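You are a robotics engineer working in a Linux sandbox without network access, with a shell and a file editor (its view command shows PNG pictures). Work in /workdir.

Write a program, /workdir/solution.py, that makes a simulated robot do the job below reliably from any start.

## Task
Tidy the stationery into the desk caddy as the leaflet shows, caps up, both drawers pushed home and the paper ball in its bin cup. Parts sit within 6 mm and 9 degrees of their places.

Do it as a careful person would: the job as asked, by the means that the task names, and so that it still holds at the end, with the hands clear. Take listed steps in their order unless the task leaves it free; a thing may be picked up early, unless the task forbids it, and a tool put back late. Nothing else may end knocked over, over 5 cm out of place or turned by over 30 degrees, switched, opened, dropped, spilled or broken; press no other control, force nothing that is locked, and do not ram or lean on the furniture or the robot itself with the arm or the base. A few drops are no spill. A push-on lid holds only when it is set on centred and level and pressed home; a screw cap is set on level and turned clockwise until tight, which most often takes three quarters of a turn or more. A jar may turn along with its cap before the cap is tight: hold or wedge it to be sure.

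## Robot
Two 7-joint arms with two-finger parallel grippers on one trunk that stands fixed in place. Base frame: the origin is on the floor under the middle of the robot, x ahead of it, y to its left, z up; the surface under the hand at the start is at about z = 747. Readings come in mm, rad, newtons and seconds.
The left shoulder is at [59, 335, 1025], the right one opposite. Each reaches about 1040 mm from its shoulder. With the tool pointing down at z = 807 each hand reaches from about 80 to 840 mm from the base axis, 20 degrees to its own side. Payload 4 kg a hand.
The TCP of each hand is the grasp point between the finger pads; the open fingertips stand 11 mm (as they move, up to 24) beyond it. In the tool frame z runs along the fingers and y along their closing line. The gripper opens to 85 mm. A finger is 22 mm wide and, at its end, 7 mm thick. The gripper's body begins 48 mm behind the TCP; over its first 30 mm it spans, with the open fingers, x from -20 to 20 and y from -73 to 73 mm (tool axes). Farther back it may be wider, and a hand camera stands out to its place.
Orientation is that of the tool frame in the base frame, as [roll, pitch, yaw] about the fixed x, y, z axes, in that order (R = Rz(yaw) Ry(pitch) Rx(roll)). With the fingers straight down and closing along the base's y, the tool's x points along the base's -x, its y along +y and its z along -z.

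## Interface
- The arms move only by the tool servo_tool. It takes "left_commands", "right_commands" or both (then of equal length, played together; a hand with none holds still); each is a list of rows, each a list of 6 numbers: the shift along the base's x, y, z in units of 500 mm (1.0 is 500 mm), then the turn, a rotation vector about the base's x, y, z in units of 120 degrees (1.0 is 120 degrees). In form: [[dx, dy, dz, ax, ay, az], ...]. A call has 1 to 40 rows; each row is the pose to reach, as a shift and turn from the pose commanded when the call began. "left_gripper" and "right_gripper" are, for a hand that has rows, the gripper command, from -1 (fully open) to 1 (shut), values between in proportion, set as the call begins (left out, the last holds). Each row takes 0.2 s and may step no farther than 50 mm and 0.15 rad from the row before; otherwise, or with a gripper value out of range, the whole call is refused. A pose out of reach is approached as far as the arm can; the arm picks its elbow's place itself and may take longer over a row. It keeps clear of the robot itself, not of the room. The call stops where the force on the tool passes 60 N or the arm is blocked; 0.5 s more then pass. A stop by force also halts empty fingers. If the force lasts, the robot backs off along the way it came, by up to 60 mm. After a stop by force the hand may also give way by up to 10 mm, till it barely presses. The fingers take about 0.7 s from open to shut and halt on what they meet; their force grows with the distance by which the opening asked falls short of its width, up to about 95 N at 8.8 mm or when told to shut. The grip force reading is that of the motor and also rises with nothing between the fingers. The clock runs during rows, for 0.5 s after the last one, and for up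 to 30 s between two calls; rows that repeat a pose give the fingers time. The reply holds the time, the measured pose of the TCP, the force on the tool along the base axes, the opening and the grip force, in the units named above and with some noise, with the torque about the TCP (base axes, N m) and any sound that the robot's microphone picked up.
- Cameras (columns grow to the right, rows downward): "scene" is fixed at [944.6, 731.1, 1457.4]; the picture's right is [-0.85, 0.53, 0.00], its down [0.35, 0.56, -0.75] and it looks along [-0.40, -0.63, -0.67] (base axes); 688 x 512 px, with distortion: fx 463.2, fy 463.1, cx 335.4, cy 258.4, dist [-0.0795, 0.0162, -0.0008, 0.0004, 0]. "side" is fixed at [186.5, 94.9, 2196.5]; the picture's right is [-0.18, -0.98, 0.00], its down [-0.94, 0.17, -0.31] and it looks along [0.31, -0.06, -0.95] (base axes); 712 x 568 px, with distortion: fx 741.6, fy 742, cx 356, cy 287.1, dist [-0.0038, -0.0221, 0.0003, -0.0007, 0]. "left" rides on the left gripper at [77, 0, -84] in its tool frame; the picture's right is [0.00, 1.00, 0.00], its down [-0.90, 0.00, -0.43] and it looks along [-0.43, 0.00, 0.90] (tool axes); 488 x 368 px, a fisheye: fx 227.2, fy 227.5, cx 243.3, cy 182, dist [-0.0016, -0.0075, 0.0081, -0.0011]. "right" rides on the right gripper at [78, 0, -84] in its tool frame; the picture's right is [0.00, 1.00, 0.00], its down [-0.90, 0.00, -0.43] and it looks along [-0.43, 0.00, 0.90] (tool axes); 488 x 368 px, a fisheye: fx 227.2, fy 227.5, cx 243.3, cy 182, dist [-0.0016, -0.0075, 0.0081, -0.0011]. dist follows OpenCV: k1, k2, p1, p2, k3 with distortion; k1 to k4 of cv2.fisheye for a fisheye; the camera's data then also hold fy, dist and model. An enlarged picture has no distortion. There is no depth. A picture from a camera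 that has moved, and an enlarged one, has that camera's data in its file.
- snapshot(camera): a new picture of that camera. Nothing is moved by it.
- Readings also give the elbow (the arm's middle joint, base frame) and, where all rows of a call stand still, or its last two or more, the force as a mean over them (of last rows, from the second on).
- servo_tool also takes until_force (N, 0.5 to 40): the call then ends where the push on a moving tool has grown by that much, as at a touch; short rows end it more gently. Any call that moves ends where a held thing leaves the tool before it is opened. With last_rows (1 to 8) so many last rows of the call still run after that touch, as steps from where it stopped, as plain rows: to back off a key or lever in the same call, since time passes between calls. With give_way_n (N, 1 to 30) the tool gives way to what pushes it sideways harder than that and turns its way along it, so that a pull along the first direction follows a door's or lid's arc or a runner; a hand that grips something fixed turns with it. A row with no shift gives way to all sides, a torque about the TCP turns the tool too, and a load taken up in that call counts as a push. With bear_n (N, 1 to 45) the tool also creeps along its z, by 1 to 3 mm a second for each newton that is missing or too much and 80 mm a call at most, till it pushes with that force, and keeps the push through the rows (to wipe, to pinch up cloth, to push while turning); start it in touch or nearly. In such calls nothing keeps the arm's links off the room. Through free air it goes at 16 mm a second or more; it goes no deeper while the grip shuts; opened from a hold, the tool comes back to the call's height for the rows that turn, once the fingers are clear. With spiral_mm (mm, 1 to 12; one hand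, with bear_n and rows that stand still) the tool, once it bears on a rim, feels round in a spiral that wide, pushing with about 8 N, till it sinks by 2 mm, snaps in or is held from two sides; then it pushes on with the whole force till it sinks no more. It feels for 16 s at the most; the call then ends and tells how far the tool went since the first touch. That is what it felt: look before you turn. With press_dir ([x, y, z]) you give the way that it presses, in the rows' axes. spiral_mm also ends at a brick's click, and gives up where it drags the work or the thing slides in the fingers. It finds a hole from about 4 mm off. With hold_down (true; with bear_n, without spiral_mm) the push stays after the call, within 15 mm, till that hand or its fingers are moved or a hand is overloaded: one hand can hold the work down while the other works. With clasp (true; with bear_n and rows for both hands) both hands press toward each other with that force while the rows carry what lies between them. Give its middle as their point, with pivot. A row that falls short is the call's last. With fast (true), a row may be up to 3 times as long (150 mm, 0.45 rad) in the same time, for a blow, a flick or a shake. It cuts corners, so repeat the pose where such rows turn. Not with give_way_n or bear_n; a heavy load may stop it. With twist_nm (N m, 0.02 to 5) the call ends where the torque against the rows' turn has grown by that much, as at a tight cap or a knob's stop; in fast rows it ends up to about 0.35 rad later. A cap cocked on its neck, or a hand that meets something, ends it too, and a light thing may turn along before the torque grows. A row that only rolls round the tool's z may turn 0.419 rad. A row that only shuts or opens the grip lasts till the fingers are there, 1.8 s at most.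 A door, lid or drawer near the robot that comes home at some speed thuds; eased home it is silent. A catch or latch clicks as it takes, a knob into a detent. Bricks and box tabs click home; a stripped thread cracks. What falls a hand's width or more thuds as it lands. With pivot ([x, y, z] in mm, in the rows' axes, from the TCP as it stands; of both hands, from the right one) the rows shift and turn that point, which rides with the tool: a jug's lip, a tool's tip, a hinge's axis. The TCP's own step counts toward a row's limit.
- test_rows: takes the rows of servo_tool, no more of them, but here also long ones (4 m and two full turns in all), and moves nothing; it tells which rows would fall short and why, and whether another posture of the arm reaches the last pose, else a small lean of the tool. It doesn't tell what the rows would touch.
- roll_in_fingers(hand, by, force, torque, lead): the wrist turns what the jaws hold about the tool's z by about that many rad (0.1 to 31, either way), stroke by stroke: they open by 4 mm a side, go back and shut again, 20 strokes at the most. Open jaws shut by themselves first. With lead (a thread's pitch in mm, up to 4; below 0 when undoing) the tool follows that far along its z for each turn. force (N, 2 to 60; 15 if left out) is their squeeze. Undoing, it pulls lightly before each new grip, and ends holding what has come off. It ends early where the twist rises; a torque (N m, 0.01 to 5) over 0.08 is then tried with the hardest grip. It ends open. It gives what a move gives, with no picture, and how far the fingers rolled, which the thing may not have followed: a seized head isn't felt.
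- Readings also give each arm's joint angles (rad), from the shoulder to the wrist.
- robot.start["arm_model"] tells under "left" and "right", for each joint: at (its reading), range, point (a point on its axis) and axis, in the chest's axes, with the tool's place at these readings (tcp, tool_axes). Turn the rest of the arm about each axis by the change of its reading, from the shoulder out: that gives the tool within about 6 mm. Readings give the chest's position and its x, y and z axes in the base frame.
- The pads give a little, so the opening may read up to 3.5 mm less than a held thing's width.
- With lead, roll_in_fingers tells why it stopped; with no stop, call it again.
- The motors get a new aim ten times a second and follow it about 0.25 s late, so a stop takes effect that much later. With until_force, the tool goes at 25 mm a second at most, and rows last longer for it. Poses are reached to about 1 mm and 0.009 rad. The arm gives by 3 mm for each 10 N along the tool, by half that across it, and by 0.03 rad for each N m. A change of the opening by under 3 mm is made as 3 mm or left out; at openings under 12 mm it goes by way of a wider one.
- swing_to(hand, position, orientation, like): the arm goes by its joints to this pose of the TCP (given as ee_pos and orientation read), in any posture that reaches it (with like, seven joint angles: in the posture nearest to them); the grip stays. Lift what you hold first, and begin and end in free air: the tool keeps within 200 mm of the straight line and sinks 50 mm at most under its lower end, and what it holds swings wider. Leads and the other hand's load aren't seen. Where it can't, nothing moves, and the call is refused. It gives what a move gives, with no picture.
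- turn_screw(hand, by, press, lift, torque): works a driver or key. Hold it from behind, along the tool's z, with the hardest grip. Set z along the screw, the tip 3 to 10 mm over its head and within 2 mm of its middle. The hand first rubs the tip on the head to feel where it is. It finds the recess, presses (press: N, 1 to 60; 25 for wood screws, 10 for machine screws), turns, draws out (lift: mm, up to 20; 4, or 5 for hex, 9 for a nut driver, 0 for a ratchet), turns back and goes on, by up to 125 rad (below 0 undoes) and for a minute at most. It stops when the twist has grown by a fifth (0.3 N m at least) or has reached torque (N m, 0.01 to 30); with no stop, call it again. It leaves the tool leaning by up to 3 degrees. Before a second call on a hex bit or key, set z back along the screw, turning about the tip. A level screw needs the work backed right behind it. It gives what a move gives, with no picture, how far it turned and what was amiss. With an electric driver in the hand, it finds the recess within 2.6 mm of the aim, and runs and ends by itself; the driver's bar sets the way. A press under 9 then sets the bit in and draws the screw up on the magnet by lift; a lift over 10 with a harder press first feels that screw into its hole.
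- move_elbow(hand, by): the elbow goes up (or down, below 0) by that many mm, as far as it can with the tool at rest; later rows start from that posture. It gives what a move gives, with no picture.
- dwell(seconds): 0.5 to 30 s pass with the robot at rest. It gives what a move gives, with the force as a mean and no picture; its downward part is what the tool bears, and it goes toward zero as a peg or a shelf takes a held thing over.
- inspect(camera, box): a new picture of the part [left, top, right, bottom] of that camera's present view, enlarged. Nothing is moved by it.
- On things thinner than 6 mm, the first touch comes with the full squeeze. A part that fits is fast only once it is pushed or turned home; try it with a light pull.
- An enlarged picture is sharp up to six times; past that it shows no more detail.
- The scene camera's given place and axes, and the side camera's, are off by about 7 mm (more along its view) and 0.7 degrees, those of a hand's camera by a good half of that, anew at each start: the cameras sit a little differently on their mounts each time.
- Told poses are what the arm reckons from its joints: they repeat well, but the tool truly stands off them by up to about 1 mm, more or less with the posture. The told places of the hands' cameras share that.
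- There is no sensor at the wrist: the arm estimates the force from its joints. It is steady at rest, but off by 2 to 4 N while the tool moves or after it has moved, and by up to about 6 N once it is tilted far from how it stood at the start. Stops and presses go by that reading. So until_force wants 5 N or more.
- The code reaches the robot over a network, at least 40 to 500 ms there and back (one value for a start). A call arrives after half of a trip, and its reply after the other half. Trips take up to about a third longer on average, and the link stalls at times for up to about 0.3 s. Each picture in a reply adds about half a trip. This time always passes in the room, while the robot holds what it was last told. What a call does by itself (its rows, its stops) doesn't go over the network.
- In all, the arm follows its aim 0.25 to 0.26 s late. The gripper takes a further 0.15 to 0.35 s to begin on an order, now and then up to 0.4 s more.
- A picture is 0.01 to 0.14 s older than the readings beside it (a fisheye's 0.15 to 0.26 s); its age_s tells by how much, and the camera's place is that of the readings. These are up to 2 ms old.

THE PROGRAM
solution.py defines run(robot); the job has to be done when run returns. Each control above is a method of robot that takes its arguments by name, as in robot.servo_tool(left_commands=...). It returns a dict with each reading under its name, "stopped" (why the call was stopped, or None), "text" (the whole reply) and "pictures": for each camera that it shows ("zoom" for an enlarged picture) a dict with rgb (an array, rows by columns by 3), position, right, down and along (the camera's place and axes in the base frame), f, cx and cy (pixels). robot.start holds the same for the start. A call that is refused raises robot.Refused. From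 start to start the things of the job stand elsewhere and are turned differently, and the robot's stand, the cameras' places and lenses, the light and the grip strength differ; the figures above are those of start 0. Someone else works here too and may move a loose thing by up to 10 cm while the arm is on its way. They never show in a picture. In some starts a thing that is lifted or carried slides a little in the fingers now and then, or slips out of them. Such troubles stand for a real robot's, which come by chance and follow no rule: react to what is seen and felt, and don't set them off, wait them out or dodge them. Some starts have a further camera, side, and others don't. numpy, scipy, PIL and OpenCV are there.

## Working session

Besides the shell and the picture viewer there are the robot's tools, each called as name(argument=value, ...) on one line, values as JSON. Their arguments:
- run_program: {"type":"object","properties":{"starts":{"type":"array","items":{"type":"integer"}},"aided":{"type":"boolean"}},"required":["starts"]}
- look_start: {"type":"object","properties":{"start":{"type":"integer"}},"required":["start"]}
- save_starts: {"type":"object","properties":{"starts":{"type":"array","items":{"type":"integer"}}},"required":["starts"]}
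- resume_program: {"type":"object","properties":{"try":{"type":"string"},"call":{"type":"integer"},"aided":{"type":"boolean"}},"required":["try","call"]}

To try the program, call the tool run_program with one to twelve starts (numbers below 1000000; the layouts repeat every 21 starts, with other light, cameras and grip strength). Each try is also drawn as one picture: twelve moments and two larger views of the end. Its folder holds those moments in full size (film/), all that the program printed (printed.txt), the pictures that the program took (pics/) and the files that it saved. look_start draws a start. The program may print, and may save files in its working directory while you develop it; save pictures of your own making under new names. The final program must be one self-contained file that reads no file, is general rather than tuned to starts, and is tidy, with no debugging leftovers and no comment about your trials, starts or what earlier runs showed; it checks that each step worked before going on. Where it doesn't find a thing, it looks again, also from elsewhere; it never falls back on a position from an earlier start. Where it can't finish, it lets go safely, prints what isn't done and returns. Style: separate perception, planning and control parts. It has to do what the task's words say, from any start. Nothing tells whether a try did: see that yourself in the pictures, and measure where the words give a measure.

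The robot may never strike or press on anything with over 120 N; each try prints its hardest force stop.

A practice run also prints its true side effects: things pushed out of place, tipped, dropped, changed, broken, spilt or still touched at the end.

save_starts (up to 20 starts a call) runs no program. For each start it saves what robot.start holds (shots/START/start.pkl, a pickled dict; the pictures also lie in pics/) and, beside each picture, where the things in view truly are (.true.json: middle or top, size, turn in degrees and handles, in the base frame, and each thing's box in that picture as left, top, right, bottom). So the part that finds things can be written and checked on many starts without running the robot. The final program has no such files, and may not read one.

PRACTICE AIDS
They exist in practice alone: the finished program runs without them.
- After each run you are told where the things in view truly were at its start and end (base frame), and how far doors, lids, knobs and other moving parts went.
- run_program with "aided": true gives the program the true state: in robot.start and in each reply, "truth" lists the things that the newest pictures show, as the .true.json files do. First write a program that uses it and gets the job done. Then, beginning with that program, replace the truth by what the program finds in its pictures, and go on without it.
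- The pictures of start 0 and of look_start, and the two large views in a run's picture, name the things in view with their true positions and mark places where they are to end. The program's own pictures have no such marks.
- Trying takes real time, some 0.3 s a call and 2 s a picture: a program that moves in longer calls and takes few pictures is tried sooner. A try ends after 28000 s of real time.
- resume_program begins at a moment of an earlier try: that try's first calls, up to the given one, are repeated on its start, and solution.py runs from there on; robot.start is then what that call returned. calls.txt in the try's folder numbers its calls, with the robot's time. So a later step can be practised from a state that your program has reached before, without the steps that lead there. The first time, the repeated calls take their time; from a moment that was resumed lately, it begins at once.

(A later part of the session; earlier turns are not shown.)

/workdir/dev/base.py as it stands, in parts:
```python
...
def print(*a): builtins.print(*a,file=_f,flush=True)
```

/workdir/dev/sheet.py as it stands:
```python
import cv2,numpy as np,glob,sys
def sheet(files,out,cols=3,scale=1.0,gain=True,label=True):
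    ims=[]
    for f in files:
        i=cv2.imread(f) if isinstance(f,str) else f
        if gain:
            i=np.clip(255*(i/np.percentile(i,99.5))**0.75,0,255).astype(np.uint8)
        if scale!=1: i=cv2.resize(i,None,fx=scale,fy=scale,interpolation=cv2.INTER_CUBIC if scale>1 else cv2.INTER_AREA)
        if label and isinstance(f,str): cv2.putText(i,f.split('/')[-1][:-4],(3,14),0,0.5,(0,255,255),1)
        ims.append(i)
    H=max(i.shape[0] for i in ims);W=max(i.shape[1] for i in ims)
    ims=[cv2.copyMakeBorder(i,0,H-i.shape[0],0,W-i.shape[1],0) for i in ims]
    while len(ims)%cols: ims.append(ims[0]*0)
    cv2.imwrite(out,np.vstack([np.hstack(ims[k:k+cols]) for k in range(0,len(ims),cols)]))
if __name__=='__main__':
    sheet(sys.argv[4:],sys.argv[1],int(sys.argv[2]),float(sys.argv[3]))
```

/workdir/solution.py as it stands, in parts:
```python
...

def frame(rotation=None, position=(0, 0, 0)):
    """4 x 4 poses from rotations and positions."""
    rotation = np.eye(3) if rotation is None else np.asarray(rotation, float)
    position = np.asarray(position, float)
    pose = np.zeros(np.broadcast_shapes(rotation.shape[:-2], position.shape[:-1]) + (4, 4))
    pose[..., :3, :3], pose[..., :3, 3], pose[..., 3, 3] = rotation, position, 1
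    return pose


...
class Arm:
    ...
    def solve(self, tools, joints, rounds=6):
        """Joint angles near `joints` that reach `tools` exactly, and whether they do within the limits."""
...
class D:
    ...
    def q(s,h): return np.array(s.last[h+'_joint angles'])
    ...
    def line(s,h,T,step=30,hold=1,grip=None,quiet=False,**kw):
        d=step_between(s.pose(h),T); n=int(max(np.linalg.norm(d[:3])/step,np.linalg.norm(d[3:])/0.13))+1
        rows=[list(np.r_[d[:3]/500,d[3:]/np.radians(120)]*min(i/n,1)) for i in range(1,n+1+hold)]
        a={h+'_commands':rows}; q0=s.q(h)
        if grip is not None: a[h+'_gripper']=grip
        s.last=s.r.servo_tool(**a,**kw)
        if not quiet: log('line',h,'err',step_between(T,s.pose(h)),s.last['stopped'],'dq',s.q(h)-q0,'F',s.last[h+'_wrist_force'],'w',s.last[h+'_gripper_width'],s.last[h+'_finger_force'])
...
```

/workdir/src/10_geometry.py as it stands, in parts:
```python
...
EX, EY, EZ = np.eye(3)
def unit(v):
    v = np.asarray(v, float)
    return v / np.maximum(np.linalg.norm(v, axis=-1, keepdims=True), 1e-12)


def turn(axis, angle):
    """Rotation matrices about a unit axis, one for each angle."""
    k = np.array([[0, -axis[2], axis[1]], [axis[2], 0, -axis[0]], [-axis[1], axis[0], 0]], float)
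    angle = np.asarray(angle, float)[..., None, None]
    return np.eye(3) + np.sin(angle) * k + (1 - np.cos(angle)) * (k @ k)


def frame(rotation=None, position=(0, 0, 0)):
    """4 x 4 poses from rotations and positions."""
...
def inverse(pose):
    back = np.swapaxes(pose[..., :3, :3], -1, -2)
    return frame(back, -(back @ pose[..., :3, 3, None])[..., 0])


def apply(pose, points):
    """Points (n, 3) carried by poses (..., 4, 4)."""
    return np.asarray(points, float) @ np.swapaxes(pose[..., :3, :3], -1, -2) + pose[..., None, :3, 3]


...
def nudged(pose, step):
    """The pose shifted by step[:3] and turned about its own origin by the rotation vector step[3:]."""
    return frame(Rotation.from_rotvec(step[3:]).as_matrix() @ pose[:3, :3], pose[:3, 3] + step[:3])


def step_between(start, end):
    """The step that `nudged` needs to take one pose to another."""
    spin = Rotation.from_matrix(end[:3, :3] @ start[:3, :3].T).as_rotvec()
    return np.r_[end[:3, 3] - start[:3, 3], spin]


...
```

```bash
cd /workdir; cat runs/008*/log.txt | cut -c1-200; python3 - <<'E'
import sys,pickle,cv2,glob; sys.path.insert(0,'dev')
from sheet import sheet
V=pickle.load(open(glob.glob('runs/008*/views.pkl')[0],'rb'))
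im=[v['pic']['rgb'][::-1,::-1,::-1].copy() for v in V if v['tag']!='caddy']
print(len(V),len(im))
sheet([im[k] for k in (0,3,5,7,2,9,4,8)],'my/a.png',4,0.9)
E
```

```text
swing right True dq 0.59 qerr 0.007 err [-0.2   -0.3   -0.5    0.001 -0.002 -0.004] None sim 2.5 rt 1.4
swing left True dq 0.3 qerr 0.011 err [-0.5    0.2   -0.2   -0.     0.005  0.002] None sim 1.7 rt 0.9
swing right True dq 3.07 qerr 0.01 err [-0.4    0.277 -0.176 -0.001 -0.003 -0.003] None sim 9.8 rt 4.9
grip -1 85.3 0.0 14.9
swing left True dq 1.57 qerr 0.024 err [ 0.     0.3   -0.4   -0.002  0.002 -0.   ] None sim 6.6 rt 2.4
swing right True dq 0.01 qerr 0.01 err [-0.3    0.277 -0.176 -0.001 -0.003 -0.004] None sim 1.0 rt 0.6
grip -1 85.3 0.0 23.4
grip -0.2 51.3 0.0 25.8
grip 0.5 21.1 0.1 27.9
swing left True dq 2.88 qerr 0.044 err [-0.4   -0.2    0.     0.    -0.002  0.   ] None sim 10.3 rt 4.0
swing right True dq 0.01 qerr 0.01 err [-0.3    0.277 -0.176 -0.001 -0.003 -0.004] None sim 0.9 rt 0.6
grip -1 85.3 0.1 41.5
grip -1 85.3 0.1 43.5
grip -0.5 64.3 0.2 44.9
grip 0 42.5 0.1 46.2
grip 0.03 42.5 0.0 47.2
grip 0.1 38.4 0.0 48.6
grip 0.5 21.1 0.0 50.0
grip 0.7 12.2 0.1 51.3
grip 0.8 8.8 0.0 52.8
grip 0.9 3.7 0.1 54.5
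grip 1 0.0 54.4 56.0
grip -1 84.7 0.0 58.0
line left err [-0.4  0.3 -0.2  0.   0.   0. ] None dq [0. 0. 0. 0. 0. 0. 0.] F [-1.1, 0.3, -0.5] w 84.7 0.2
line left err [ 0.5 -0.8  0.1  0.   0.   0. ] None dq [ 0.002  0.004  0.    -0.006  0.     0.003 -0.001] F [-0.9, 0.2, -0.5] w 84.7 0.1
line left err [ 0.5    1.     0.8    0.    -0.     0.002] None dq [-0.003 -0.002  0.     0.    -0.002  0.002  0.003] F [-0.7, 0.0, -0.8] w 84.7 0.1
line left err [-0.3    0.    -0.5    0.     0.002 -0.   ] None dq [ 0.003  0.002  0.     0.     0.    -0.002 -0.003] F [-0.1, 0.1, -1.0] w 84.7 0.0
line left err [-0.2 -0.7 -0.7  0.   0.   0. ] None dq [ 0.002  0.002  0.    -0.003  0.     0.002  0.   ] F [-1.1, 0.8, -1.2] w 84.7 0.0
line left err [0.2 0.4 0.4 0.  0.  0. ] None dq [-0.002  0.     0.002 -0.004  0.     0.004  0.001] F [-1.0, 0.1, -1.6] w 84.7 0.0
line left err [ 0.1    0.4    0.3   -0.003 -0.002  0.003] None dq [0. 0. 0. 0. 0. 0. 0.] F [-1.0, 0.1, -1.6] w 84.7 0.1
line left err [-0.1   -0.8   -0.4    0.001  0.001 -0.003] None dq [ 0.005  0.005  0.    -0.008  0.005  0.01   0.002] F [-0.8, -0.1, -1.4] w 84.7 0.1
line left err [ 0.1    0.7    0.7   -0.002 -0.001  0.   ] None dq [-0.003 -0.002  0.     0.     0.     0.002  0.002] F [-0.9, -0.3, -0.8] w 84.7 0.0
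line left err [-0.2    0.1   -1.    -0.002  0.001  0.   ] None dq [-0.011  0.07  -0.021  0.096  0.009 -0.166 -0.009] F [0.3, 0.0, 0.4] w 84.7 0.0
line left err [0.    0.    0.6   0.005 0.004 0.   ] None dq [ 0.004  0.003  0.004 -0.011  0.003  0.016 -0.003] F [0.9, 0.0, 0.2] w 84.7 0.0
line left err [ 0.3   -0.7    0.1   -0.002 -0.001  0.   ] None dq [-0.004 -0.003 -0.004  0.007 -0.003 -0.012  0.003] F [0.5, 0.1, 0.0] w 84.7 0.2
swing left True dq 1.25 qerr 0.037 err [-0.2    0.3   -0.1    0.    -0.002  0.003] None sim 4.1 rt 1.8
swing right True dq 2.86 qerr 0.012 err [ 0.264 -0.3   -0.341  0.002  0.002  0.002] None sim 10.0 rt 4.8
swing right True dq 0.62 qerr 0.015 err [-0.651 -0.255 -0.153  0.003  0.002 -0.001] None sim 3.2 rt 1.3
swing right True dq 2.4 qerr 0.009 err [ 0.287 -0.383 -0.026 -0.002 -0.001  0.003] None sim 9.0 rt 3.6
swing right True dq 2.86 qerr 0.042 err [-0.194  0.047 -0.353 -0.002 -0.001  0.002] None sim 9.9 rt 4.0
swing right True dq 1.52 qerr 0.009 err [-0.104  0.134 -0.199  0.001 -0.001 -0.001] None sim 6.0 rt 2.5
swing right True dq 1.88 qerr 0.008 err [ 0.032 -0.204 -0.176  0.     0.     0.004] None sim 7.2 rt 2.9
swing right True dq 1.8 qerr 0.013 err [ 0.246  0.262 -0.047 -0.004  0.001 -0.004] None sim 6.8 rt 2.9
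swing right True dq 1.08 qerr 0.008 err [-0.009 -0.651  0.551 -0.001  0.003 -0.002] None sim 4.8 rt 2.2
swing right True dq 3.64 qerr 0.075 err [ 0.063  0.414  0.215  0.005 -0.002 -0.001] None sim 12.2 rt 5.1
swing right True dq 1.68 qerr 0.016 err [ 0.     0.5    0.3   -0.001 -0.002  0.004] None sim 5.9 rt 2.4
swing left True dq 3.06 qerr 0.014 err [-0.636  0.2    0.559 -0.004 -0.001 -0.004] None sim 10.9 rt 5.3
swing left True dq 0.66 qerr 0.046 err [ 0.049  0.455  0.347 -0.003 -0.004 -0.001] None sim 3.4 rt 1.4
swing left True dq 0.78 qerr 0.008 err [ 0.187 -0.317 -0.126  0.001  0.002  0.003] None sim 3.9 rt 1.5
swing left True dq 2.06 qerr 0.014 err [ 0.406 -0.247  0.247  0.001  0.004 -0.001] None sim 7.6 rt 3.2
swing left True dq 2.56 qerr 0.021 err [-0.104 -0.334  0.001  0.001  0.003 -0.001] None sim 11.1 rt 5.4
swing left True dq 1.79 qerr 0.012 err [-0.168  0.204 -0.076  0.001 -0.001 -0.003] None sim 6.8 rt 3.0
swing left True dq 1.78 qerr 0.006 err [-0.354 -0.162  0.453 -0.005  0.     0.001] None sim 6.8 rt 2.9
swing left True dq 1.14 qerr 0.021 err [-0.309  0.751 -0.049 -0.006  0.002 -0.002] None sim 5.0 rt 1.9
swing left True dq 3.66 qerr 0.055 err [-0.137 -0.314  0.515 -0.003 -0.    -0.002] None sim 12.2 rt 5.0
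49 13
```

View /workdir/my/a.png

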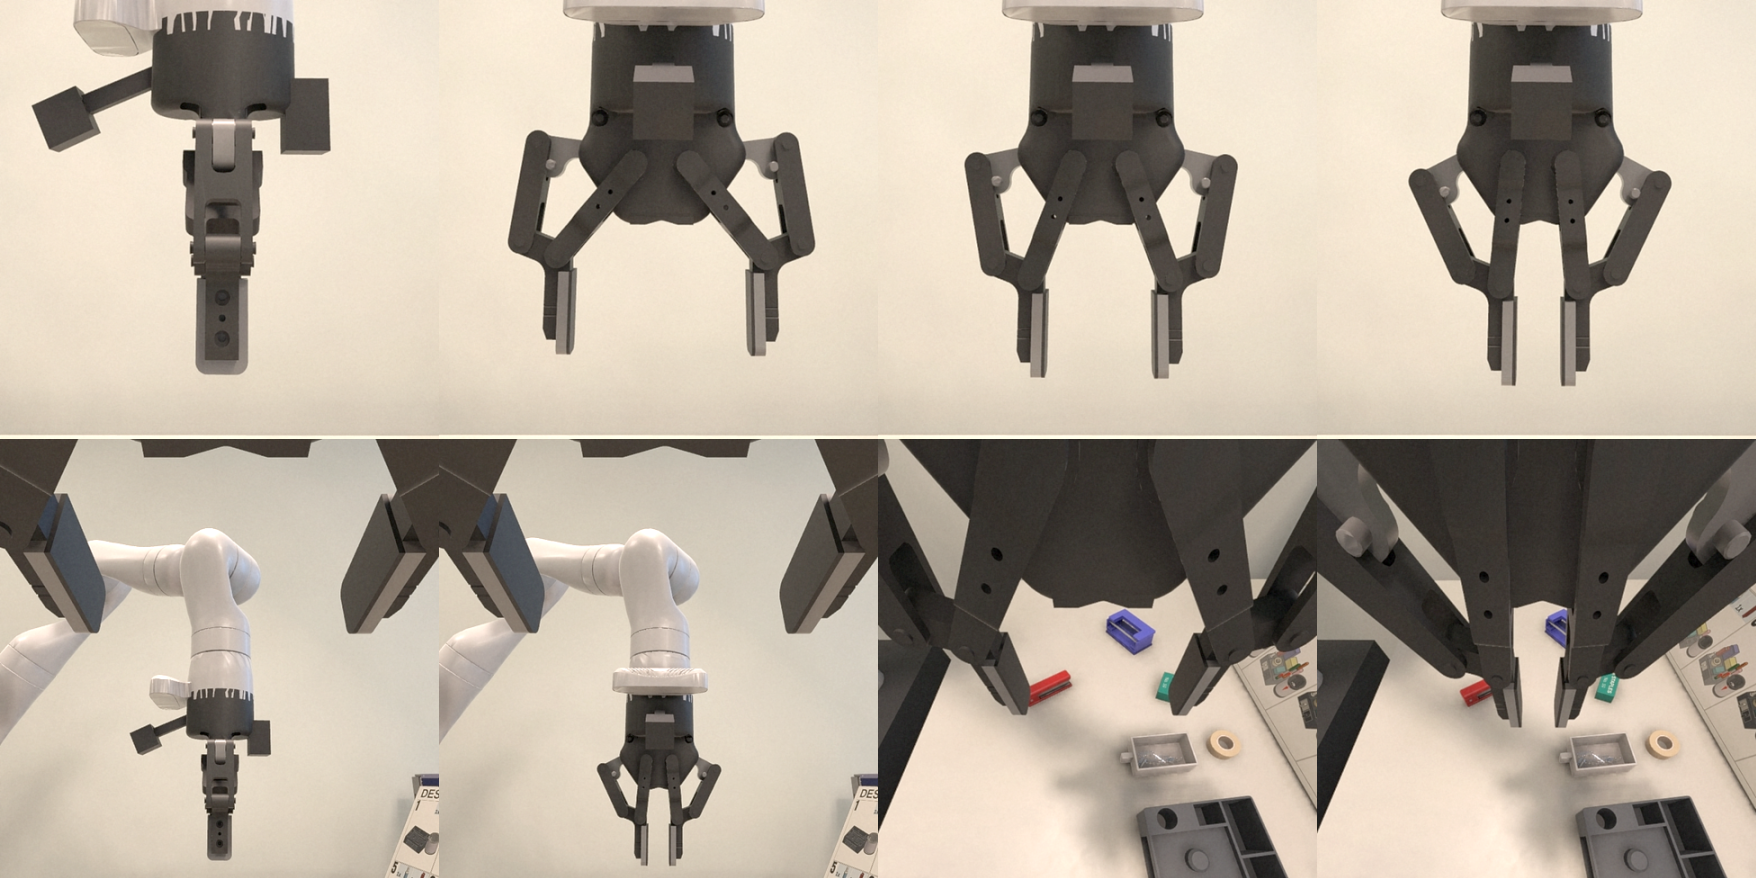

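```bash
cd /workdir; for s in 0 2 3 4 5 6 12; do stat -c '%n %y' runs/006_start$s/film.png runs/006_start$s/solution.py| cut -c1-60; done; cat > dev/rect.py <<'E'
import numpy as np,cv2
def rectify(projf,rgb,O,U,V,ur,vr,k=5,grid=10,gain=True):
    """plane O+u*U+v*V; image x=u, y=-v"""
    u,v=np.meshgrid(np.arange(ur[0],ur[1],1/k),np.arange(vr[1],vr[0],-1/k))
    P=np.asarray(O)+u[...,None]*np.asarray(U)+v[...,None]*np.asarray(V)
    px=projf(P.reshape(-1,3)).reshape(u.shape+(2,)).astype(np.float32)
    im=cv2.remap(rgb[:,:,::-1],px[...,0],px[...,1],cv2.INTER_CUBIC)
    if gain: im=np.clip(255*(im/np.percentile(im,99))**0.6,0,255).astype(np.uint8)
    o=im.copy()
    for a in range(int(np.ceil(ur[0]/grid))*grid,int(ur[1]),grid):
        x=int(round((a-ur[0])*k)); cv2.line(o,(x,0),(x,o.shape[0]),(0,0,255) if a==0 else (255,200,0),1); 
    for a in range(int(np.ceil(vr[0]/grid))*grid,int(vr[1]),grid):
        y=int(round((vr[1]-a)*k)); cv2.line(o,(0,y),(o.shape[1],y),(0,0,255) if a==0 else (255,200,0),1)
    im=cv2.addWeighted(im,0.7,o,0.3,0)
    for a in range(int(np.ceil(ur[0]/grid))*grid,int(ur[1]),grid*(1 if k*grid>35 else 2)): cv2.putText(im,str(a),(int((a-ur[0])*k)-8,10),0,0.35,(0,0,255),1)
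    for a in range(int(np.ceil(vr[0]/grid))*grid,int(vr[1]),grid): cv2.putText(im,str(a),(0,int((vr[1]-a)*k)+3),0,0.35,(0,0,255),1)
    return im
def pin(p):
    def f(P):
        c=(P-p['position'])@np.array([p['right'],p['down'],p['along']]).T
        return np.c_[p['cx']+p['f']*c[:,0]/c[:,2],p['cy']+p['f']*c[:,1]/c[:,2]]
    return f
E
python3 - <<'E'
import sys,pickle,cv2,glob,numpy as np; sys.path.insert(0,'dev')
from rect import *
from sheet import sheet
V=pickle.load(open('runs/007_start7/views.pkl','rb'))
a=np.radians(-84); s=256/263.5
ex=np.array([np.cos(a),np.sin(a),0]);ey=np.array([-np.sin(a),np.cos(a),0]);ez=np.array([0,0,1.])
O=np.array([655,-27,743.])-ex*40*s
p=V[17]['pic'];q=V[21]['pic']
A=rectify(pin(p),p['rgb'],O+ez*48*s,ex*s,ey*s,(-100,140),(-80,80),5)
B=rectify(pin(q),q['rgb'],O-ey*69.3*s,ex*s,ez*s,(-100,140),(-10,60),5)
cv2.imwrite('my/a.png',np.vstack([A,B]))
E
```

```text
runs/006_start0/film.png 1970-01-01 00:00:00.000000000 +0000
runs/006_start0/solution.py 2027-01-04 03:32:17.942041932 +0
runs/006_start2/film.png 1970-01-01 00:00:00.000000000 +0000
runs/006_start2/solution.py 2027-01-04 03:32:47.604948968 +0
runs/006_start3/film.png 1970-01-01 00:00:00.000000000 +0000
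runs/006_start3/solution.py 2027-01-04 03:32:48.033038454 +0
runs/006_start4/film.png 1970-01-01 00:00:00.000000000 +0000
runs/006_start4/solution.py 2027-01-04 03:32:32.925491544 +0
runs/006_start5/film.png 1970-01-01 00:00:00.000000000 +0000
runs/006_start5/solution.py 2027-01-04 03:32:20.078900320 +0
runs/006_start6/film.png 1970-01-01 00:00:00.000000000 +0000
runs/006_start6/solution.py 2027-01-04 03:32:46.261007657 +0
runs/006_start12/film.png 1970-01-01 00:00:00.000000000 +000
runs/006_start12/solution.py 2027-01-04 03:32:19.886656203 +
```

View /workdir/my/a.png

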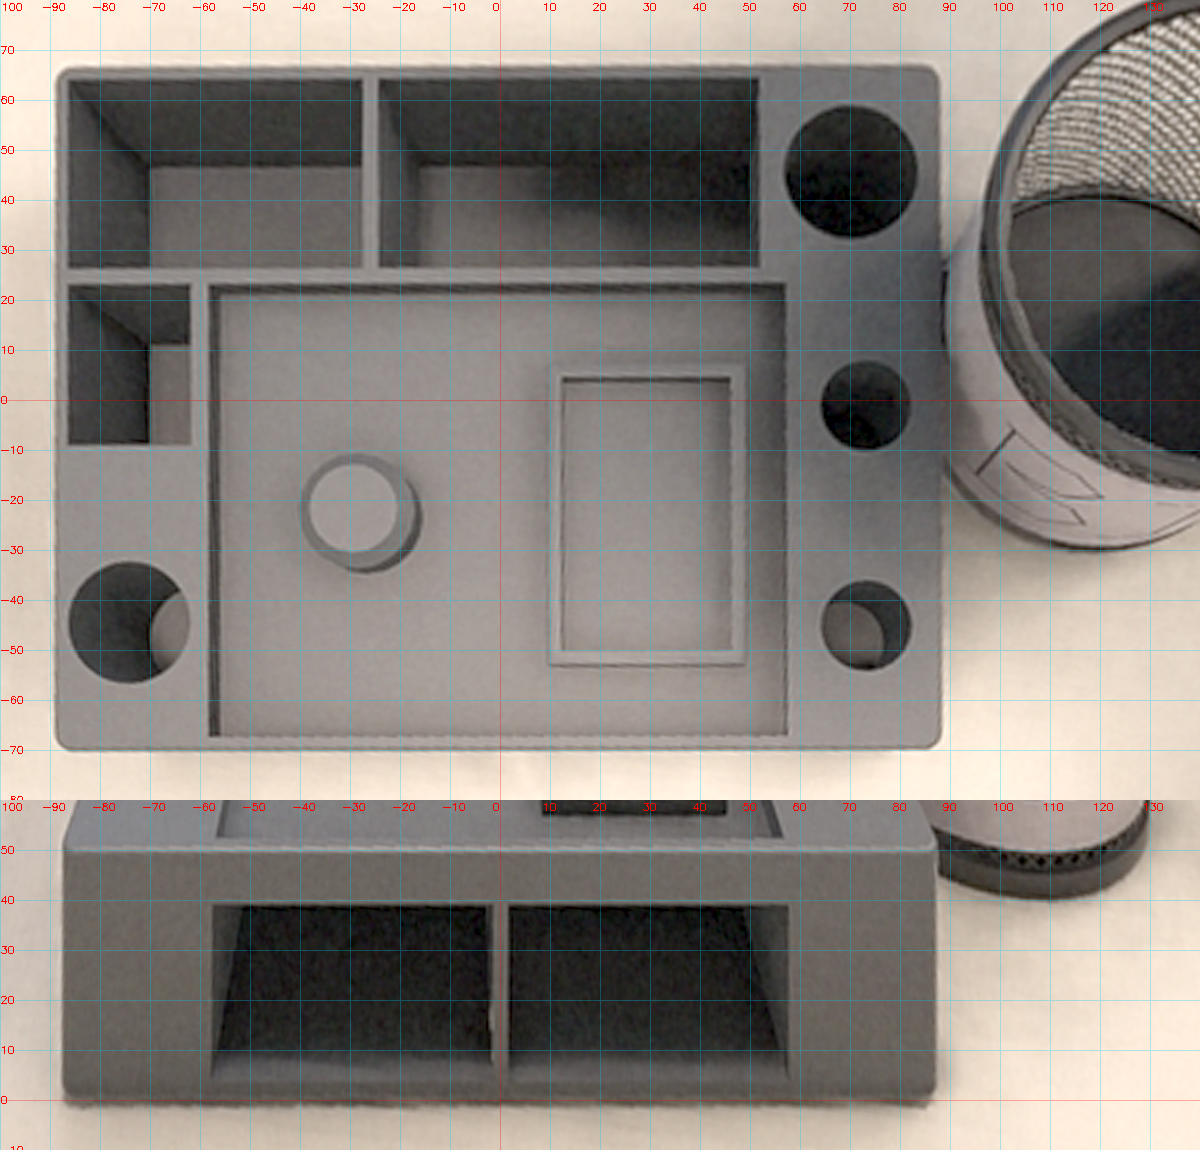

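```bash
cd /workdir
cat >> src/10_geometry.py <<'E'


class Solids:
    """Boxes and upright cylinders, each in a frame of its own."""

    def __init__(self, poses=(), halves=(), rounds=()):
        self.poses = np.reshape(poses, (-1, 4, 4))
        self.halves = np.reshape(halves, (-1, 3))
        self.rounds = np.array(rounds, bool)

    def __add__(self, other):
        return Solids(np.r_[self.poses, other.poses], np.r_[self.halves, other.halves],
                      np.r_[self.rounds, other.rounds])

    def placed(self, pose, scale=1.0, grow=0.0):
        own = frame(self.poses[:, :3, :3], self.poses[:, :3, 3] * scale)
        return Solids(pose @ own, np.maximum(self.halves * scale + grow, 0.01), self.rounds)

    def hides(self, points, eye):
        """Which points have a solid between themselves and the eye."""
        back = inverse(self.poses)
        start = apply(back, points)
        way = apply(back, eye[None]) - start + 1e-9
        half = self.halves[:, None]
        ends = (-half - start) / way, (half - start) / way
        enter, leave = np.minimum(*ends), np.maximum(*ends)
        a = np.sum(way[..., :2] ** 2, -1)
        b = np.sum(way[..., :2] * start[..., :2], -1)
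        square = b * b - a * (np.sum(start[..., :2] ** 2, -1) - half[..., 0] ** 2)
        root = np.sign(square) * np.sqrt(np.abs(square))
        round_ = self.rounds[:, None]
        enter = np.maximum(enter.max(-1), np.where(round_, (-b - root) / a, 0))
        leave = np.minimum(leave.min(-1), np.where(round_, (-b + root) / a, 1))
        return (np.maximum(enter, 0) < np.minimum(leave, 1)).any(0)

    def distance(self, points, reach=70.0):
        """How far points (..., 3) lie outside the nearest solid; anything past `reach` counts as that."""
        flat = np.reshape(points, (-1, 3))
        nearest = np.full(len(flat), reach)
        x, y, z = np.ascontiguousarray(flat.T)
        for pose, half, round_ in zip(self.poses, self.halves, self.rounds):
            middle, extent = pose[:3, 3], np.abs(pose[:3, :3]) @ half + reach
            near = np.flatnonzero((np.abs(x - middle[0]) < extent[0]) & (np.abs(y - middle[1]) < extent[1])
                                  & (np.abs(z - middle[2]) < extent[2]))
            local = (flat[near] - middle) @ pose[:3, :3]
            out = np.abs(local) - half
            if round_:
                out[:, 0], out[:, 1] = np.hypot(local[:, 0], local[:, 1]) - half[0], -np.inf
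            signed = np.sqrt(np.sum(np.maximum(out, 0) ** 2, -1)) + np.minimum(out.max(-1), 0)
            nearest[near] = np.minimum(nearest[near], signed)
        return nearest.reshape(np.shape(points)[:-1])
E
cat > src/20_shape.py <<'E'
class Shape:
    """A thing as solids, with points along its edges and coloured patches on its faces.

    An edge point holds its place, the edge's direction, the normals of the two faces that meet
    there and the radius that rounds it. The outline of a round thing has no face normals.
    """

    def __init__(self, spacing=3.0):
        self.spacing = spacing
        self.solids = Solids()
        self.edges = np.zeros((0, 13))
        self.patches = np.zeros((0, 6))
        self.colours = np.zeros(0, str)

    def _edge(self, points, along, first, second, radius):
        columns = np.broadcast_arrays(points, along, first, second)
        self.edges = np.r_[self.edges, np.c_[np.hstack(columns), np.full(len(points), radius)]]

    def _spread(self, length, spacing=None):
        count = max(2, int(round(length / (spacing or self.spacing))))
        return (np.arange(count)[:, None] + 0.5) / count

    def _patch(self, points, normals, colour):
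        if colour:
            self.patches = np.r_[self.patches, np.hstack(np.broadcast_arrays(points, normals))]
            self.colours = np.r_[self.colours, [colour] * len(points)]

    def line(self, start, end, first, second, radius=0.0):
        way = np.subtract(end, start)
        self._edge(start + self._spread(np.linalg.norm(way)) * way, unit(way), first, second, radius)

    def ring(self, centre, radius, face, side, fillet=0.0):
        """A circle round the z axis between a flat face (+1 up, -1 down, 0 none) and a wall (+1 outer, -1 inner)."""
        angle = 2 * np.pi * self._spread(max(2 * np.pi * radius, 20 * self.spacing))
        out = np.cos(angle) * EX + np.sin(angle) * EY
        self._edge(np.array(centre) + radius * out, np.cross(EZ, out),
                   face * EZ if face else side * out, side * out if side else face * EZ, fillet)

    def rim(self, low, high, face, side=-1):
        """A rectangle on the face with that normal, round an opening (side -1) or a raised field (side +1)."""
        low, high = np.array(low, float), np.array(high, float)
        u, v = np.flatnonzero(face == 0)
        for along, across in ((u, v), (v, u)):
            for sign, level in ((-1, low), (1, high)):
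                start, end = low.copy(), high.copy()
                start[across] = end[across] = level[across]
                self.line(start, end, face, side * sign * np.eye(3)[across])

    def field(self, low, high, face, colour):
        """Coloured patches over a rectangle."""
        size = np.subtract(high, low)
        steps = [self._spread(length, 2.5 * self.spacing)[:, 0] if length else [0] for length in size]
        self._patch(low + np.array(list(itertools.product(*steps))) * size, face, colour)

    def sleeve(self, centre, radius, bottom, top, colour):
        """Coloured patches round a cylinder."""
        angle = 2 * np.pi * self._spread(2 * np.pi * radius, 2 * self.spacing)
        out = np.cos(angle) * EX + np.sin(angle) * EY
        for z in bottom + self._spread(top - bottom, 2.5 * self.spacing)[:, 0] * (top - bottom):
            self._patch(np.r_[centre, z] + radius * out, out, colour)

    def solid(self, low, high, round_=False):
        self.solids += Solids(frame(None, np.add(low, high) / 2), np.subtract(high, low) / 2, [round_])

    def box(self, low, high, colour=None, fillet=0.0):
        self.solid(low, high)
        inner = np.array([np.add(low, fillet), np.subtract(high, fillet)], float)
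        for along in range(3):
            u, v = (along + 1) % 3, (along + 2) % 3
            for a, b in itertools.product((0, 1), repeat=2):
                ends = inner.copy()
                ends[:, u], ends[:, v] = inner[a, u], inner[b, v]
                self.line(*ends, (2 * a - 1) * np.eye(3)[u], (2 * b - 1) * np.eye(3)[v], fillet)
            for a, level in enumerate((low, high)):
                face = inner.copy()
                face[:, along] = level[along]
                self.field(*face, (2 * a - 1) * np.eye(3)[along], colour)

    def cylinder(self, radius, bottom, top, colour=None, fillet=0.0, centre=(0, 0), ends=(-1, 1)):
        self.solid(np.r_[np.subtract(centre, radius), bottom], np.r_[np.add(centre, radius), top], True)
        axis = np.r_[centre, bottom + fillet], np.r_[centre, top - fillet]
        self.line(*axis, 0 * EX, 0 * EX, radius)
        self.line(*axis[::-1], 0 * EX, 0 * EX, radius)
        for face in ends:
            self.ring(axis[face > 0], radius - fillet, face, 1, fillet)
        self.sleeve(centre, radius, bottom, top, colour)
E
cat > src/30_fit.py <<'E'
class Unknown:
    """A pose and size that fits may change. `doubt` is how far: shift (3), turn (3) and scale; 0 holds."""

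    def __init__(self, pose=None, scale=1.0):
        self.pose = np.eye(4) if pose is None else np.array(pose)
        self.scale = scale


class View:
    """An enlarged picture of a hand camera. The mount's error and the arm's correct its told pose."""

    def __init__(self, picture, tool, mount, balls):
        self.image = cv2.GaussianBlur(picture["rgb"].astype(np.float32), (0, 0), 0.7)
        self.size = np.array(self.image.shape[1::-1])
        self.focal, self.centre = picture["f"], np.array([picture["cx"], picture["cy"]])
        axes = Rotation.from_matrix(np.array([picture[k] for k in ("right", "down", "along")]).T).as_matrix()
        self.told = frame(axes, picture["position"])
        self.tool, self.mount, self.balls = tool, mount, balls
        self.error = Unknown()
        grey = self.image.mean(-1)
        self.grain = max(0.15, 1.5 * np.median(np.abs(grey[:, 2:] - grey[:, :-2])))

    @property
    def pose(self):
        axes = self.tool[:3, :3]
        pose = frame(axes @ self.mount.pose[:3, :3] @ axes.T @ self.told[:3, :3],
                     self.told[:3, 3] + axes @ self.mount.pose[:3, 3])
        return frame(self.error.pose[:3, :3] @ pose[:3, :3], pose[:3, 3] + self.error.pose[:3, 3])

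    def project(self, points):
        """Pixels and depths of points (..., 3)."""
        pose = self.pose
        local = (points - pose[:3, 3]) @ pose[:3, :3]
        depth = np.maximum(local[..., 2], 1e-3)
        return self.centre + self.focal * local[..., :2] / depth[..., None], depth

    def inside(self, pixels, border=3):
        return np.all((pixels > border) & (pixels < self.size - 1 - border), -1)

    def sample(self, pixels, image=None):
        """The image's values at pixels (n, m, 2)."""
        return cv2.remap(self.image if image is None else image, pixels.astype(np.float32), None,
                         cv2.INTER_LINEAR, borderMode=cv2.BORDER_REPLICATE)

    def shows(self, points, solids):
        """Which points lie in the picture with neither the robot nor one of the solids before them."""
        eye = self.pose[:3, 3]
        seen = self.inside(self.project(points)[0])
        seen[seen] = ~balls_hide(self.balls, points[seen], eye)
        seen[seen] = ~solids.hides(points[seen], eye)
        return seen


def balls_hide(balls, points, eye):
    """Which points have one of the balls (x, y, z, radius) between themselves and the eye."""
    balls = balls[np.linalg.norm(balls[:, :3] - eye, axis=1) > balls[:, 3] + 12]
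    way, centres = points - eye, balls[:, :3] - eye
    length = np.linalg.norm(way, axis=1, keepdims=True)
    ahead = way / length @ centres.T
    at = np.clip(ahead, 0, length)
    return (np.sum(centres ** 2, 1) - 2 * at * ahead + at ** 2 < (balls[:, 3] + 1.5) ** 2).any(1)


def outline(thing, eye):
    """The points of a thing's edges that face the eye, in its own frame, with their directions and weights."""
    edges = thing.shape.edges
    points, along, first, second, radius = edges[:, :3], edges[:, 3:6], edges[:, 6:9], edges[:, 9:12], edges[:, 12]
    sight = unit(apply(inverse(thing.pose), [eye]) / thing.scale - points)
    a, b = np.sum(first * sight, 1, keepdims=True), np.sum(second * sight, 1, keepdims=True)
    all_round = ~first.any(1)
    crease = (a * b > 0)[:, 0]
    out = unit(np.where(crease[:, None], first + second, np.abs(b) * first + np.abs(a) * second))
    out[all_round] = unit(np.cross(along, sight))[all_round]
    weight = np.where(crease, np.clip(1 - radius / 1.2, 0, 1), 1.0)
    weight *= all_round | (np.maximum(a, b)[:, 0] > 0.12)
    weight *= np.abs(np.sum(along * sight, 1)) < 0.96
    return points + radius[:, None] * out, along, weight


class Match:
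    """The picture's edges found beside a thing's edge points in one view, up to `reach` pixels off."""

    PEAKS = 3

    def __init__(self, thing, view, others, reach):
        self.thing, self.view = thing, view
        eye = view.pose[:3, 3]
        points, along, weight = outline(thing, eye)
        world = apply(thing.pose, points * thing.scale)
        lifted = world + 0.8 * unit(eye - world)
        keep = weight > 0
        keep[keep] = view.shows(lifted[keep], others + thing.shape.solids.placed(thing.pose, thing.scale, -1.0))
        self.index = np.flatnonzero(keep)
        self.points, self.weight = points[keep], weight[keep]
        self.pixels, depth = view.project(world[keep])
        self.fineness = view.focal / depth
        tangent = unit(view.project(world[keep] + along[keep] @ thing.pose[:3, :3].T)[0] - self.pixels)
        self.normal = tangent[:, ::-1] * [1, -1]
        self.offsets, self.strength = np.zeros((2, len(depth), self.PEAKS))
        if len(depth):
            self._search(tangent, int(np.ceil(reach)) + 2)

    def _search(self, tangent, reach):
        line = self.pixels[:, None] + np.arange(-reach - 1, reach + 2)[:, None] * self.normal[:, None]
        profile = sum(self.view.sample(line + side * tangent[:, None]) for side in (-3, -1, 1, 3)) / 4
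        slope = np.sqrt(np.mean((profile[:, 2:] - profile[:, :-2]) ** 2, -1))
        before, here, after = slope[:, :-2], slope[:, 1:-1], slope[:, 2:]
        height = np.where((here > before) & (here >= after), here - 0.5 * ndimage.minimum_filter1d(slope, 9)[:, 1:-1], 0)
        place = np.arange(1 - reach, reach) + 0.5 * (after - before) / np.maximum(2 * here - before - after, 1e-6)
        level = height ** 2 / (height ** 2 + (2.5 * self.view.grain + 1) ** 2)
        level *= (height / np.maximum(height.max(1, keepdims=True), 1e-6)) ** 0.3
        best = np.argsort(-level * np.exp(-0.7 * (place / reach).clip(-1, 1) ** 2), 1)[:, :self.PEAKS]
        self.strength = np.take_along_axis(level, best, 1)
        self.offsets = np.take_along_axis(place, best, 1) * (self.strength > 0)

    def pull(self, width):
        """World points, how far in pixels each should move along its normal, and with what weight."""
        world = apply(self.thing.pose, self.points * self.thing.scale)
        moved = np.sum((self.view.project(world)[0] - self.pixels) * self.normal, 1)
        miss = self.offsets - moved[:, None]
        belief = self.strength * np.exp(-0.5 * (miss / width) ** 2)
        total = belief.sum(1)
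        return world, np.sum(belief * miss, 1) / (total + 1e-9), self.weight * total / (total + 0.25)

    def gradient(self, world):
        """How many pixels a point moves along its normal for each millimetre along the base's axes."""
        pose = self.view.pose
        local = (world - pose[:3, 3]) @ pose[:3, :3]
        inward = -np.sum(self.normal * local[:, :2], 1) / local[:, 2]
        return np.c_[self.normal, inward] @ pose[:3, :3].T * (self.view.focal / local[:, 2:])

    def support(self):
        """The weight of the edge points that lie on an edge of the picture, and of all of them."""
        width = np.maximum(1.0, 0.45 * self.fineness)[:, None]
        near = self.strength * np.exp(-0.5 * (self.offsets / width) ** 2)
        return np.sum(self.weight * near.max(1, initial=0)), self.weight.sum()


def fit(things, views, doubts, others=Solids(), reaches=(4, 2, 1, 0.5)):
    """Moves the unknowns in `doubts` until the things' edges lie on those in the views.

    `doubts` maps each unknown to a matrix whose columns are its likely changes (shift, turn, scale).
    Edges are sought within each of `reaches` (mm) in turn. Returns the share of each thing's edges found.
    """
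    columns, count = {}, 0
    for unknown, doubt in doubts.items():
        columns[unknown] = slice(count, count + doubt.shape[1])
        count += doubt.shape[1]
    change = np.zeros(count)

    def matches(reach):
        for thing, view in itertools.product(things, views):
            blockers = sum((t.solids(1.0) for t in things if t is not thing), others)
            fineness = view.focal / max(view.project(thing.pose[:3, 3])[1], 60)
            width = max(0.7, 0.5 * reach * fineness)
            yield Match(thing, view, blockers, min(2.5 * width, 60)), width

    for reach in reaches:
        found = [(match, width) for match, width in matches(reach) if len(match.points) > 3]
        for _ in range(4):
            normal, target = np.eye(count), -change
            for match, width in found:
                world, miss, weight = match.pull(width)
                rows = np.zeros((len(world), count))
                for unknown, block in _effects(match, world):
                    if unknown in doubts:
                        rows[:, columns[unknown]] = block @ doubts[unknown]
                weight = weight / (0.5 + width ** 2 + (0.4 * match.fineness) ** 2)
                normal += rows.T @ (rows * weight[:, None])
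                target = target + rows.T @ (weight * miss)
            step = np.linalg.solve(normal, target)
            change += step
            for unknown, doubt in doubts.items():
                move = doubt @ step[columns[unknown]]
                unknown.pose, unknown.scale = nudged(unknown.pose, move[:6]), unknown.scale * (1 + move[6])
    support = {thing: np.array([0.0, 3.0]) for thing in things}
    for match, _ in matches(1.0):
        support[match.thing] += match.support()
    return [support[thing][0] / support[thing][1] for thing in things]


def _effects(match, world):
    """How each unknown of a match moves its edge points in the picture."""
    gradient, view = match.gradient(world), match.view
    lever = world - match.thing.pose[:3, 3]
    yield match.thing, np.c_[gradient, np.cross(lever, gradient), np.sum(lever * gradient, 1)]
    spin, none = np.cross(world - view.pose[:3, 3], gradient), np.zeros(len(world))
    yield view.error, -np.c_[gradient, spin, none]
    yield view.mount, -np.c_[gradient @ view.tool[:3, :3], spin @ view.tool[:3, :3], none]


def doubt(shift=0.0, tilt=0.0, scale=0.0, axes=np.eye(3)):
    """Likely changes of an unknown: mm along and degrees about the given axes, and a share of its size."""
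    matrix = np.zeros((7, 7))
    matrix[:3, :3], matrix[3:6, 3:6], matrix[6, 6] = axes * shift, axes * np.radians(tilt), scale
    return matrix[:, matrix.any(0)]
E
cat > dev/lib.py <<'E'
import sys,glob,pickle,os,time
sys.path.insert(0,'/workdir/dev')
_parts=sorted(glob.glob('/workdir/src/*.py'))
for _p in _parts: exec(compile(open(_p).read(),_p,'exec'))
np.set_printoptions(precision=2,suppress=True,linewidth=170)
def draw(view,things,others=Solids(),k=1,gain=True):
    im=view.image[:,:,::-1].copy()
    if gain: im=255*(im/np.percentile(im,99.5)).clip(0,1)**0.7
    im=cv2.resize(im.astype(np.uint8),None,fx=k,fy=k,interpolation=cv2.INTER_CUBIC)
    for t in things:
        m=Match(t,view,sum((u.solids(1.0) for u in things if u is not t),others),3)
        if not len(m.points): continue
        near=(m.strength*np.exp(-0.5*(m.offsets/np.maximum(1,.45*m.fineness)[:,None])**2)).max(1)
        for p,n in zip(m.pixels,near): cv2.circle(im,tuple(int(round(x*16)) for x in (p+.5)*k-.5),14,(0,255,0) if n>0.4 else (0,0,255),-1,cv2.LINE_AA,4)
    return im
def fitdims(build,x0,things,views,doubts,prior=2.0,rounds=(3,2,1.2,.8,.5,.5),free=None):
    """alternate pose fits and Gauss-Newton on the shape's dimensions (dict name->value)"""
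    x=dict(x0); names=[n for n in x if free is None or n in free]
    cols={};count=len(names)
    for u,d in doubts.items(): cols[u]=slice(count,count+d.shape[1]); count+=d.shape[1]
    change=np.zeros(count)
    for reach in rounds:
      for it in range(3):
        sh=build(x); alts=[build({**x,n:x[n]+1e-4}) for n in names]
        N=np.eye(count); b=-change.copy()
        for t in things:
          t.shape=sh
          for v in views:
            w=max(.7,.5*reach*v.focal/v.project(t.pose[:3,3])[1]); m=Match(t,v,Solids(),2.5*w)
            if len(m.points)<4: continue
            world,miss,wt=m.pull(w); g=m.gradient(world); rows=np.zeros((len(world),count))
            for u,blk in _effects(m,world):
                if u in doubts: rows[:,cols[u]]=blk@doubts[u]
            for i,a in enumerate(alts):
                if len(a.edges)!=len(sh.edges): continue
                t.shape=a; p=outline(t,v.pose[:3,3])[0][m.index]; t.shape=sh
                rows[:,i]=np.sum(g*((p-m.points)@t.pose[:3,:3].T*t.scale),1)/1e-4*prior
            wt=wt/(0.5+w**2+(0.4*m.fineness)**2); N+=rows.T@(rows*wt[:,None]); b+=rows.T@(wt*miss)
        st=np.linalg.solve(N,b); change+=st
        for i,n in enumerate(names): x[n]+=st[i]*prior
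        for u,d in doubts.items():
            mv=d@st[cols[u]]; u.pose,u.scale=nudged(u.pose,mv[:6]),u.scale*(1+mv[6])
    for t in things: t.shape=build(x)
    sd=np.sqrt(np.diag(np.linalg.inv(N)))[:len(names)]*prior
    print(' '.join(f'{n}={x[n]:.2f}'+(f'(±{e:.1f})' if e>0.15 else '') for n,e in zip(names,sd)))
    return x
class T0(Unknown):
    def __init__(s,shape,pose,scale): Unknown.__init__(s,pose,scale); s.shape=shape
    def solids(s,grow=0.): return s.shape.solids.placed(s.pose,s.scale,grow)
NOBALLS=np.zeros((0,4))
E
cat > dev/m_caddy.py <<'E'
exec(open('/workdir/dev/lib.py').read())
from sheet import sheet
def build(x):
    g=type('X',(),x); s=Shape(3.0); H=g.H
    s.box([-g.L,-g.W,0],[g.L,g.W,H],None,g.fil)
    for n in('pu','me','st','tr'): s.rim([x[n+'x0'],x[n+'y0'],H],[x[n+'x1'],x[n+'y1'],H],EZ)
    for n in('fl','pa','or','gr'): s.ring([x[n+'x'],x[n+'y'],H],x[n+'r'],1,-1)
    s.ring([g.pgx,g.pgy,g.pgz],g.pgr,1,0); s.ring([g.pgx,g.pgy,g.pgz2],g.pgr2,1,1)
    s.rim([g.fx0,g.fy0,g.fz],[g.fx1,g.fy1,g.fz],EZ)
    s.rim([g.b0,-g.W,g.bz0],[g.b1,-g.W,g.bz1],-EY); s.rim([g.b2,-g.W,g.bz0],[g.b3,-g.W,g.bz1],-EY)
    s.solid([g.cx-41,g.cy-41,0],[g.cx+41,g.cy+41,g.cz],True)
    s.ring([g.cx,g.cy,g.cz-2],g.cr-2,1,1,2.0)
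    s.line([g.cx,g.cy,10],[g.cx,g.cy,70],0*EX,0*EX,g.cr2); s.line([g.cx,g.cy,70],[g.cx,g.cy,10],0*EX,0*EX,g.cr2)
    return s
x=dict(L=88.2,W=68.3,H=49,fil=0.6,pux0=-86,pux1=-27.3,puy0=27.7,puy1=65.5,mex0=-24.2,mex1=51.8,mey0=27.7,mey1=65.5,stx0=-86,stx1=-61.5,sty0=-7.7,sty1=24.5,trx0=-58.3,trx1=57.5,try0=-66,try1=24.5,
 flx=-74,fly=-43.2,flr=12.2,pax=70.4,pay=47,par=13.2,orx=73.3,ory=.2,orr=9,grx=73.3,gry=-43.7,grr=9,pgx=-27,pgy=-21,pgz=55,pgr=8.5,pgz2=52,pgr2=11,fx0=12.5,fx1=46,fy0=-49,fy1=6,fz=48,b0=-58,b1=-1.5,b2=1.5,b3=58,bz0=3.5,bz1=38.5,cx=131,cy=21,cz=96.4,cr=43,cr2=41)
V=[v for v in pickle.load(open('runs/008_start7/views.pkl','rb')) if v['tag']=='caddy']
mounts={h:Unknown() for h in('left','right')}
views=[View(v['pic'],v['tool'][v['hand']],mounts[v['hand']],NOBALLS) for v in V]
s=256/263.5; R=turn(EZ,np.radians(-84))
c=T0(build(x),frame(R,np.array([655,-27,743.])-R[:,0]*42*s),s)
db={c:doubt(10,[.3,.3,2])}|{m:doubt(4,.4) for m in mounts.values()}
t=time.time();print(fit([c],views,db,reaches=(10,6,4,2,1,.6)),time.time()-t)
db|={v.error:doubt(.4,.05) for v in views}
x=fitdims(build,x,[c],views,db,free=[k for k in x if k!='fil'],rounds=(4,3,2,1.2,.8,.5,.5))
print(c.pose); 
for m in mounts.values(): print(step_between(np.eye(4),m.pose)*[1,1,1,57.3,57.3,57.3])
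print('errs',np.std([step_between(np.eye(4),v.error.pose)*[1,1,1,57.3,57.3,57.3] for v in views],0), fit([c],views,{c:doubt(.1)},reaches=(.5,)))
pickle.dump(({h:m.pose for h,m in mounts.items()},c.pose,x),open('my/cal7.pkl','wb'))
sheet([draw(views[k],[c],k=1.3) for k in (0,1,10,11,28,31)],'my/a.png',3,gain=False)
E
python3 dev/m_caddy.py
```

```text
[np.float64(0.6537449979469255)] 1.1246283054351807
L=88.78(±0.2) W=68.75(±0.2) H=51.42 pux0=-88.58(±0.2) pux1=-26.81 puy0=27.99 puy1=68.47(±0.2) mex0=-23.79 mex1=52.59 mey0=24.93 mey1=68.47(±0.2) stx0=-85.96(±0.2) stx1=-61.23(±0.2) sty0=-7.41 sty1=24.97 trx0=-57.77(±0.2) trx1=57.87(±0.2) try0=-68.70(±0.2) try1=24.93 flx=-73.58(±0.2) fly=-42.87 flr=12.19 pax=70.83(±0.2) pay=46.99 par=13.34 orx=73.69(±0.2) ory=0.14 orr=8.96 grx=73.71(±0.2) gry=-43.85 grr=8.97 pgx=-27.67 pgy=-20.92 pgz=56.30(±0.2) pgr=8.51 pgz2=53.42(±0.2) pgr2=11.39 fx0=12.50(±2.0) fx1=46.00(±2.0) fy0=-49.00(±2.0) fy1=6.00(±2.0) fz=48.00(±2.0) b0=-57.74(±0.2) b1=-1.44 b2=1.54 b3=57.84(±0.2) bz0=5.54 bz1=40.83 cx=132.02(±0.4) cy=19.06 cz=96.29(±0.3) cr=43.20 cr2=42.14
[[  0.11   0.99   0.   649.84]
 [ -0.99   0.11   0.    13.72]
 [  0.    -0.     1.   742.85]
 [  0.     0.     0.     1.  ]]
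[ 0.81  1.46  1.46  0.3  -0.33 -0.04]
[ 1.44  0.72 -2.29 -0.13 -0.34 -0.22]
errs [0.15 0.22 0.2  0.01 0.02 0.02] [np.float64(0.8703379463016083)]
```

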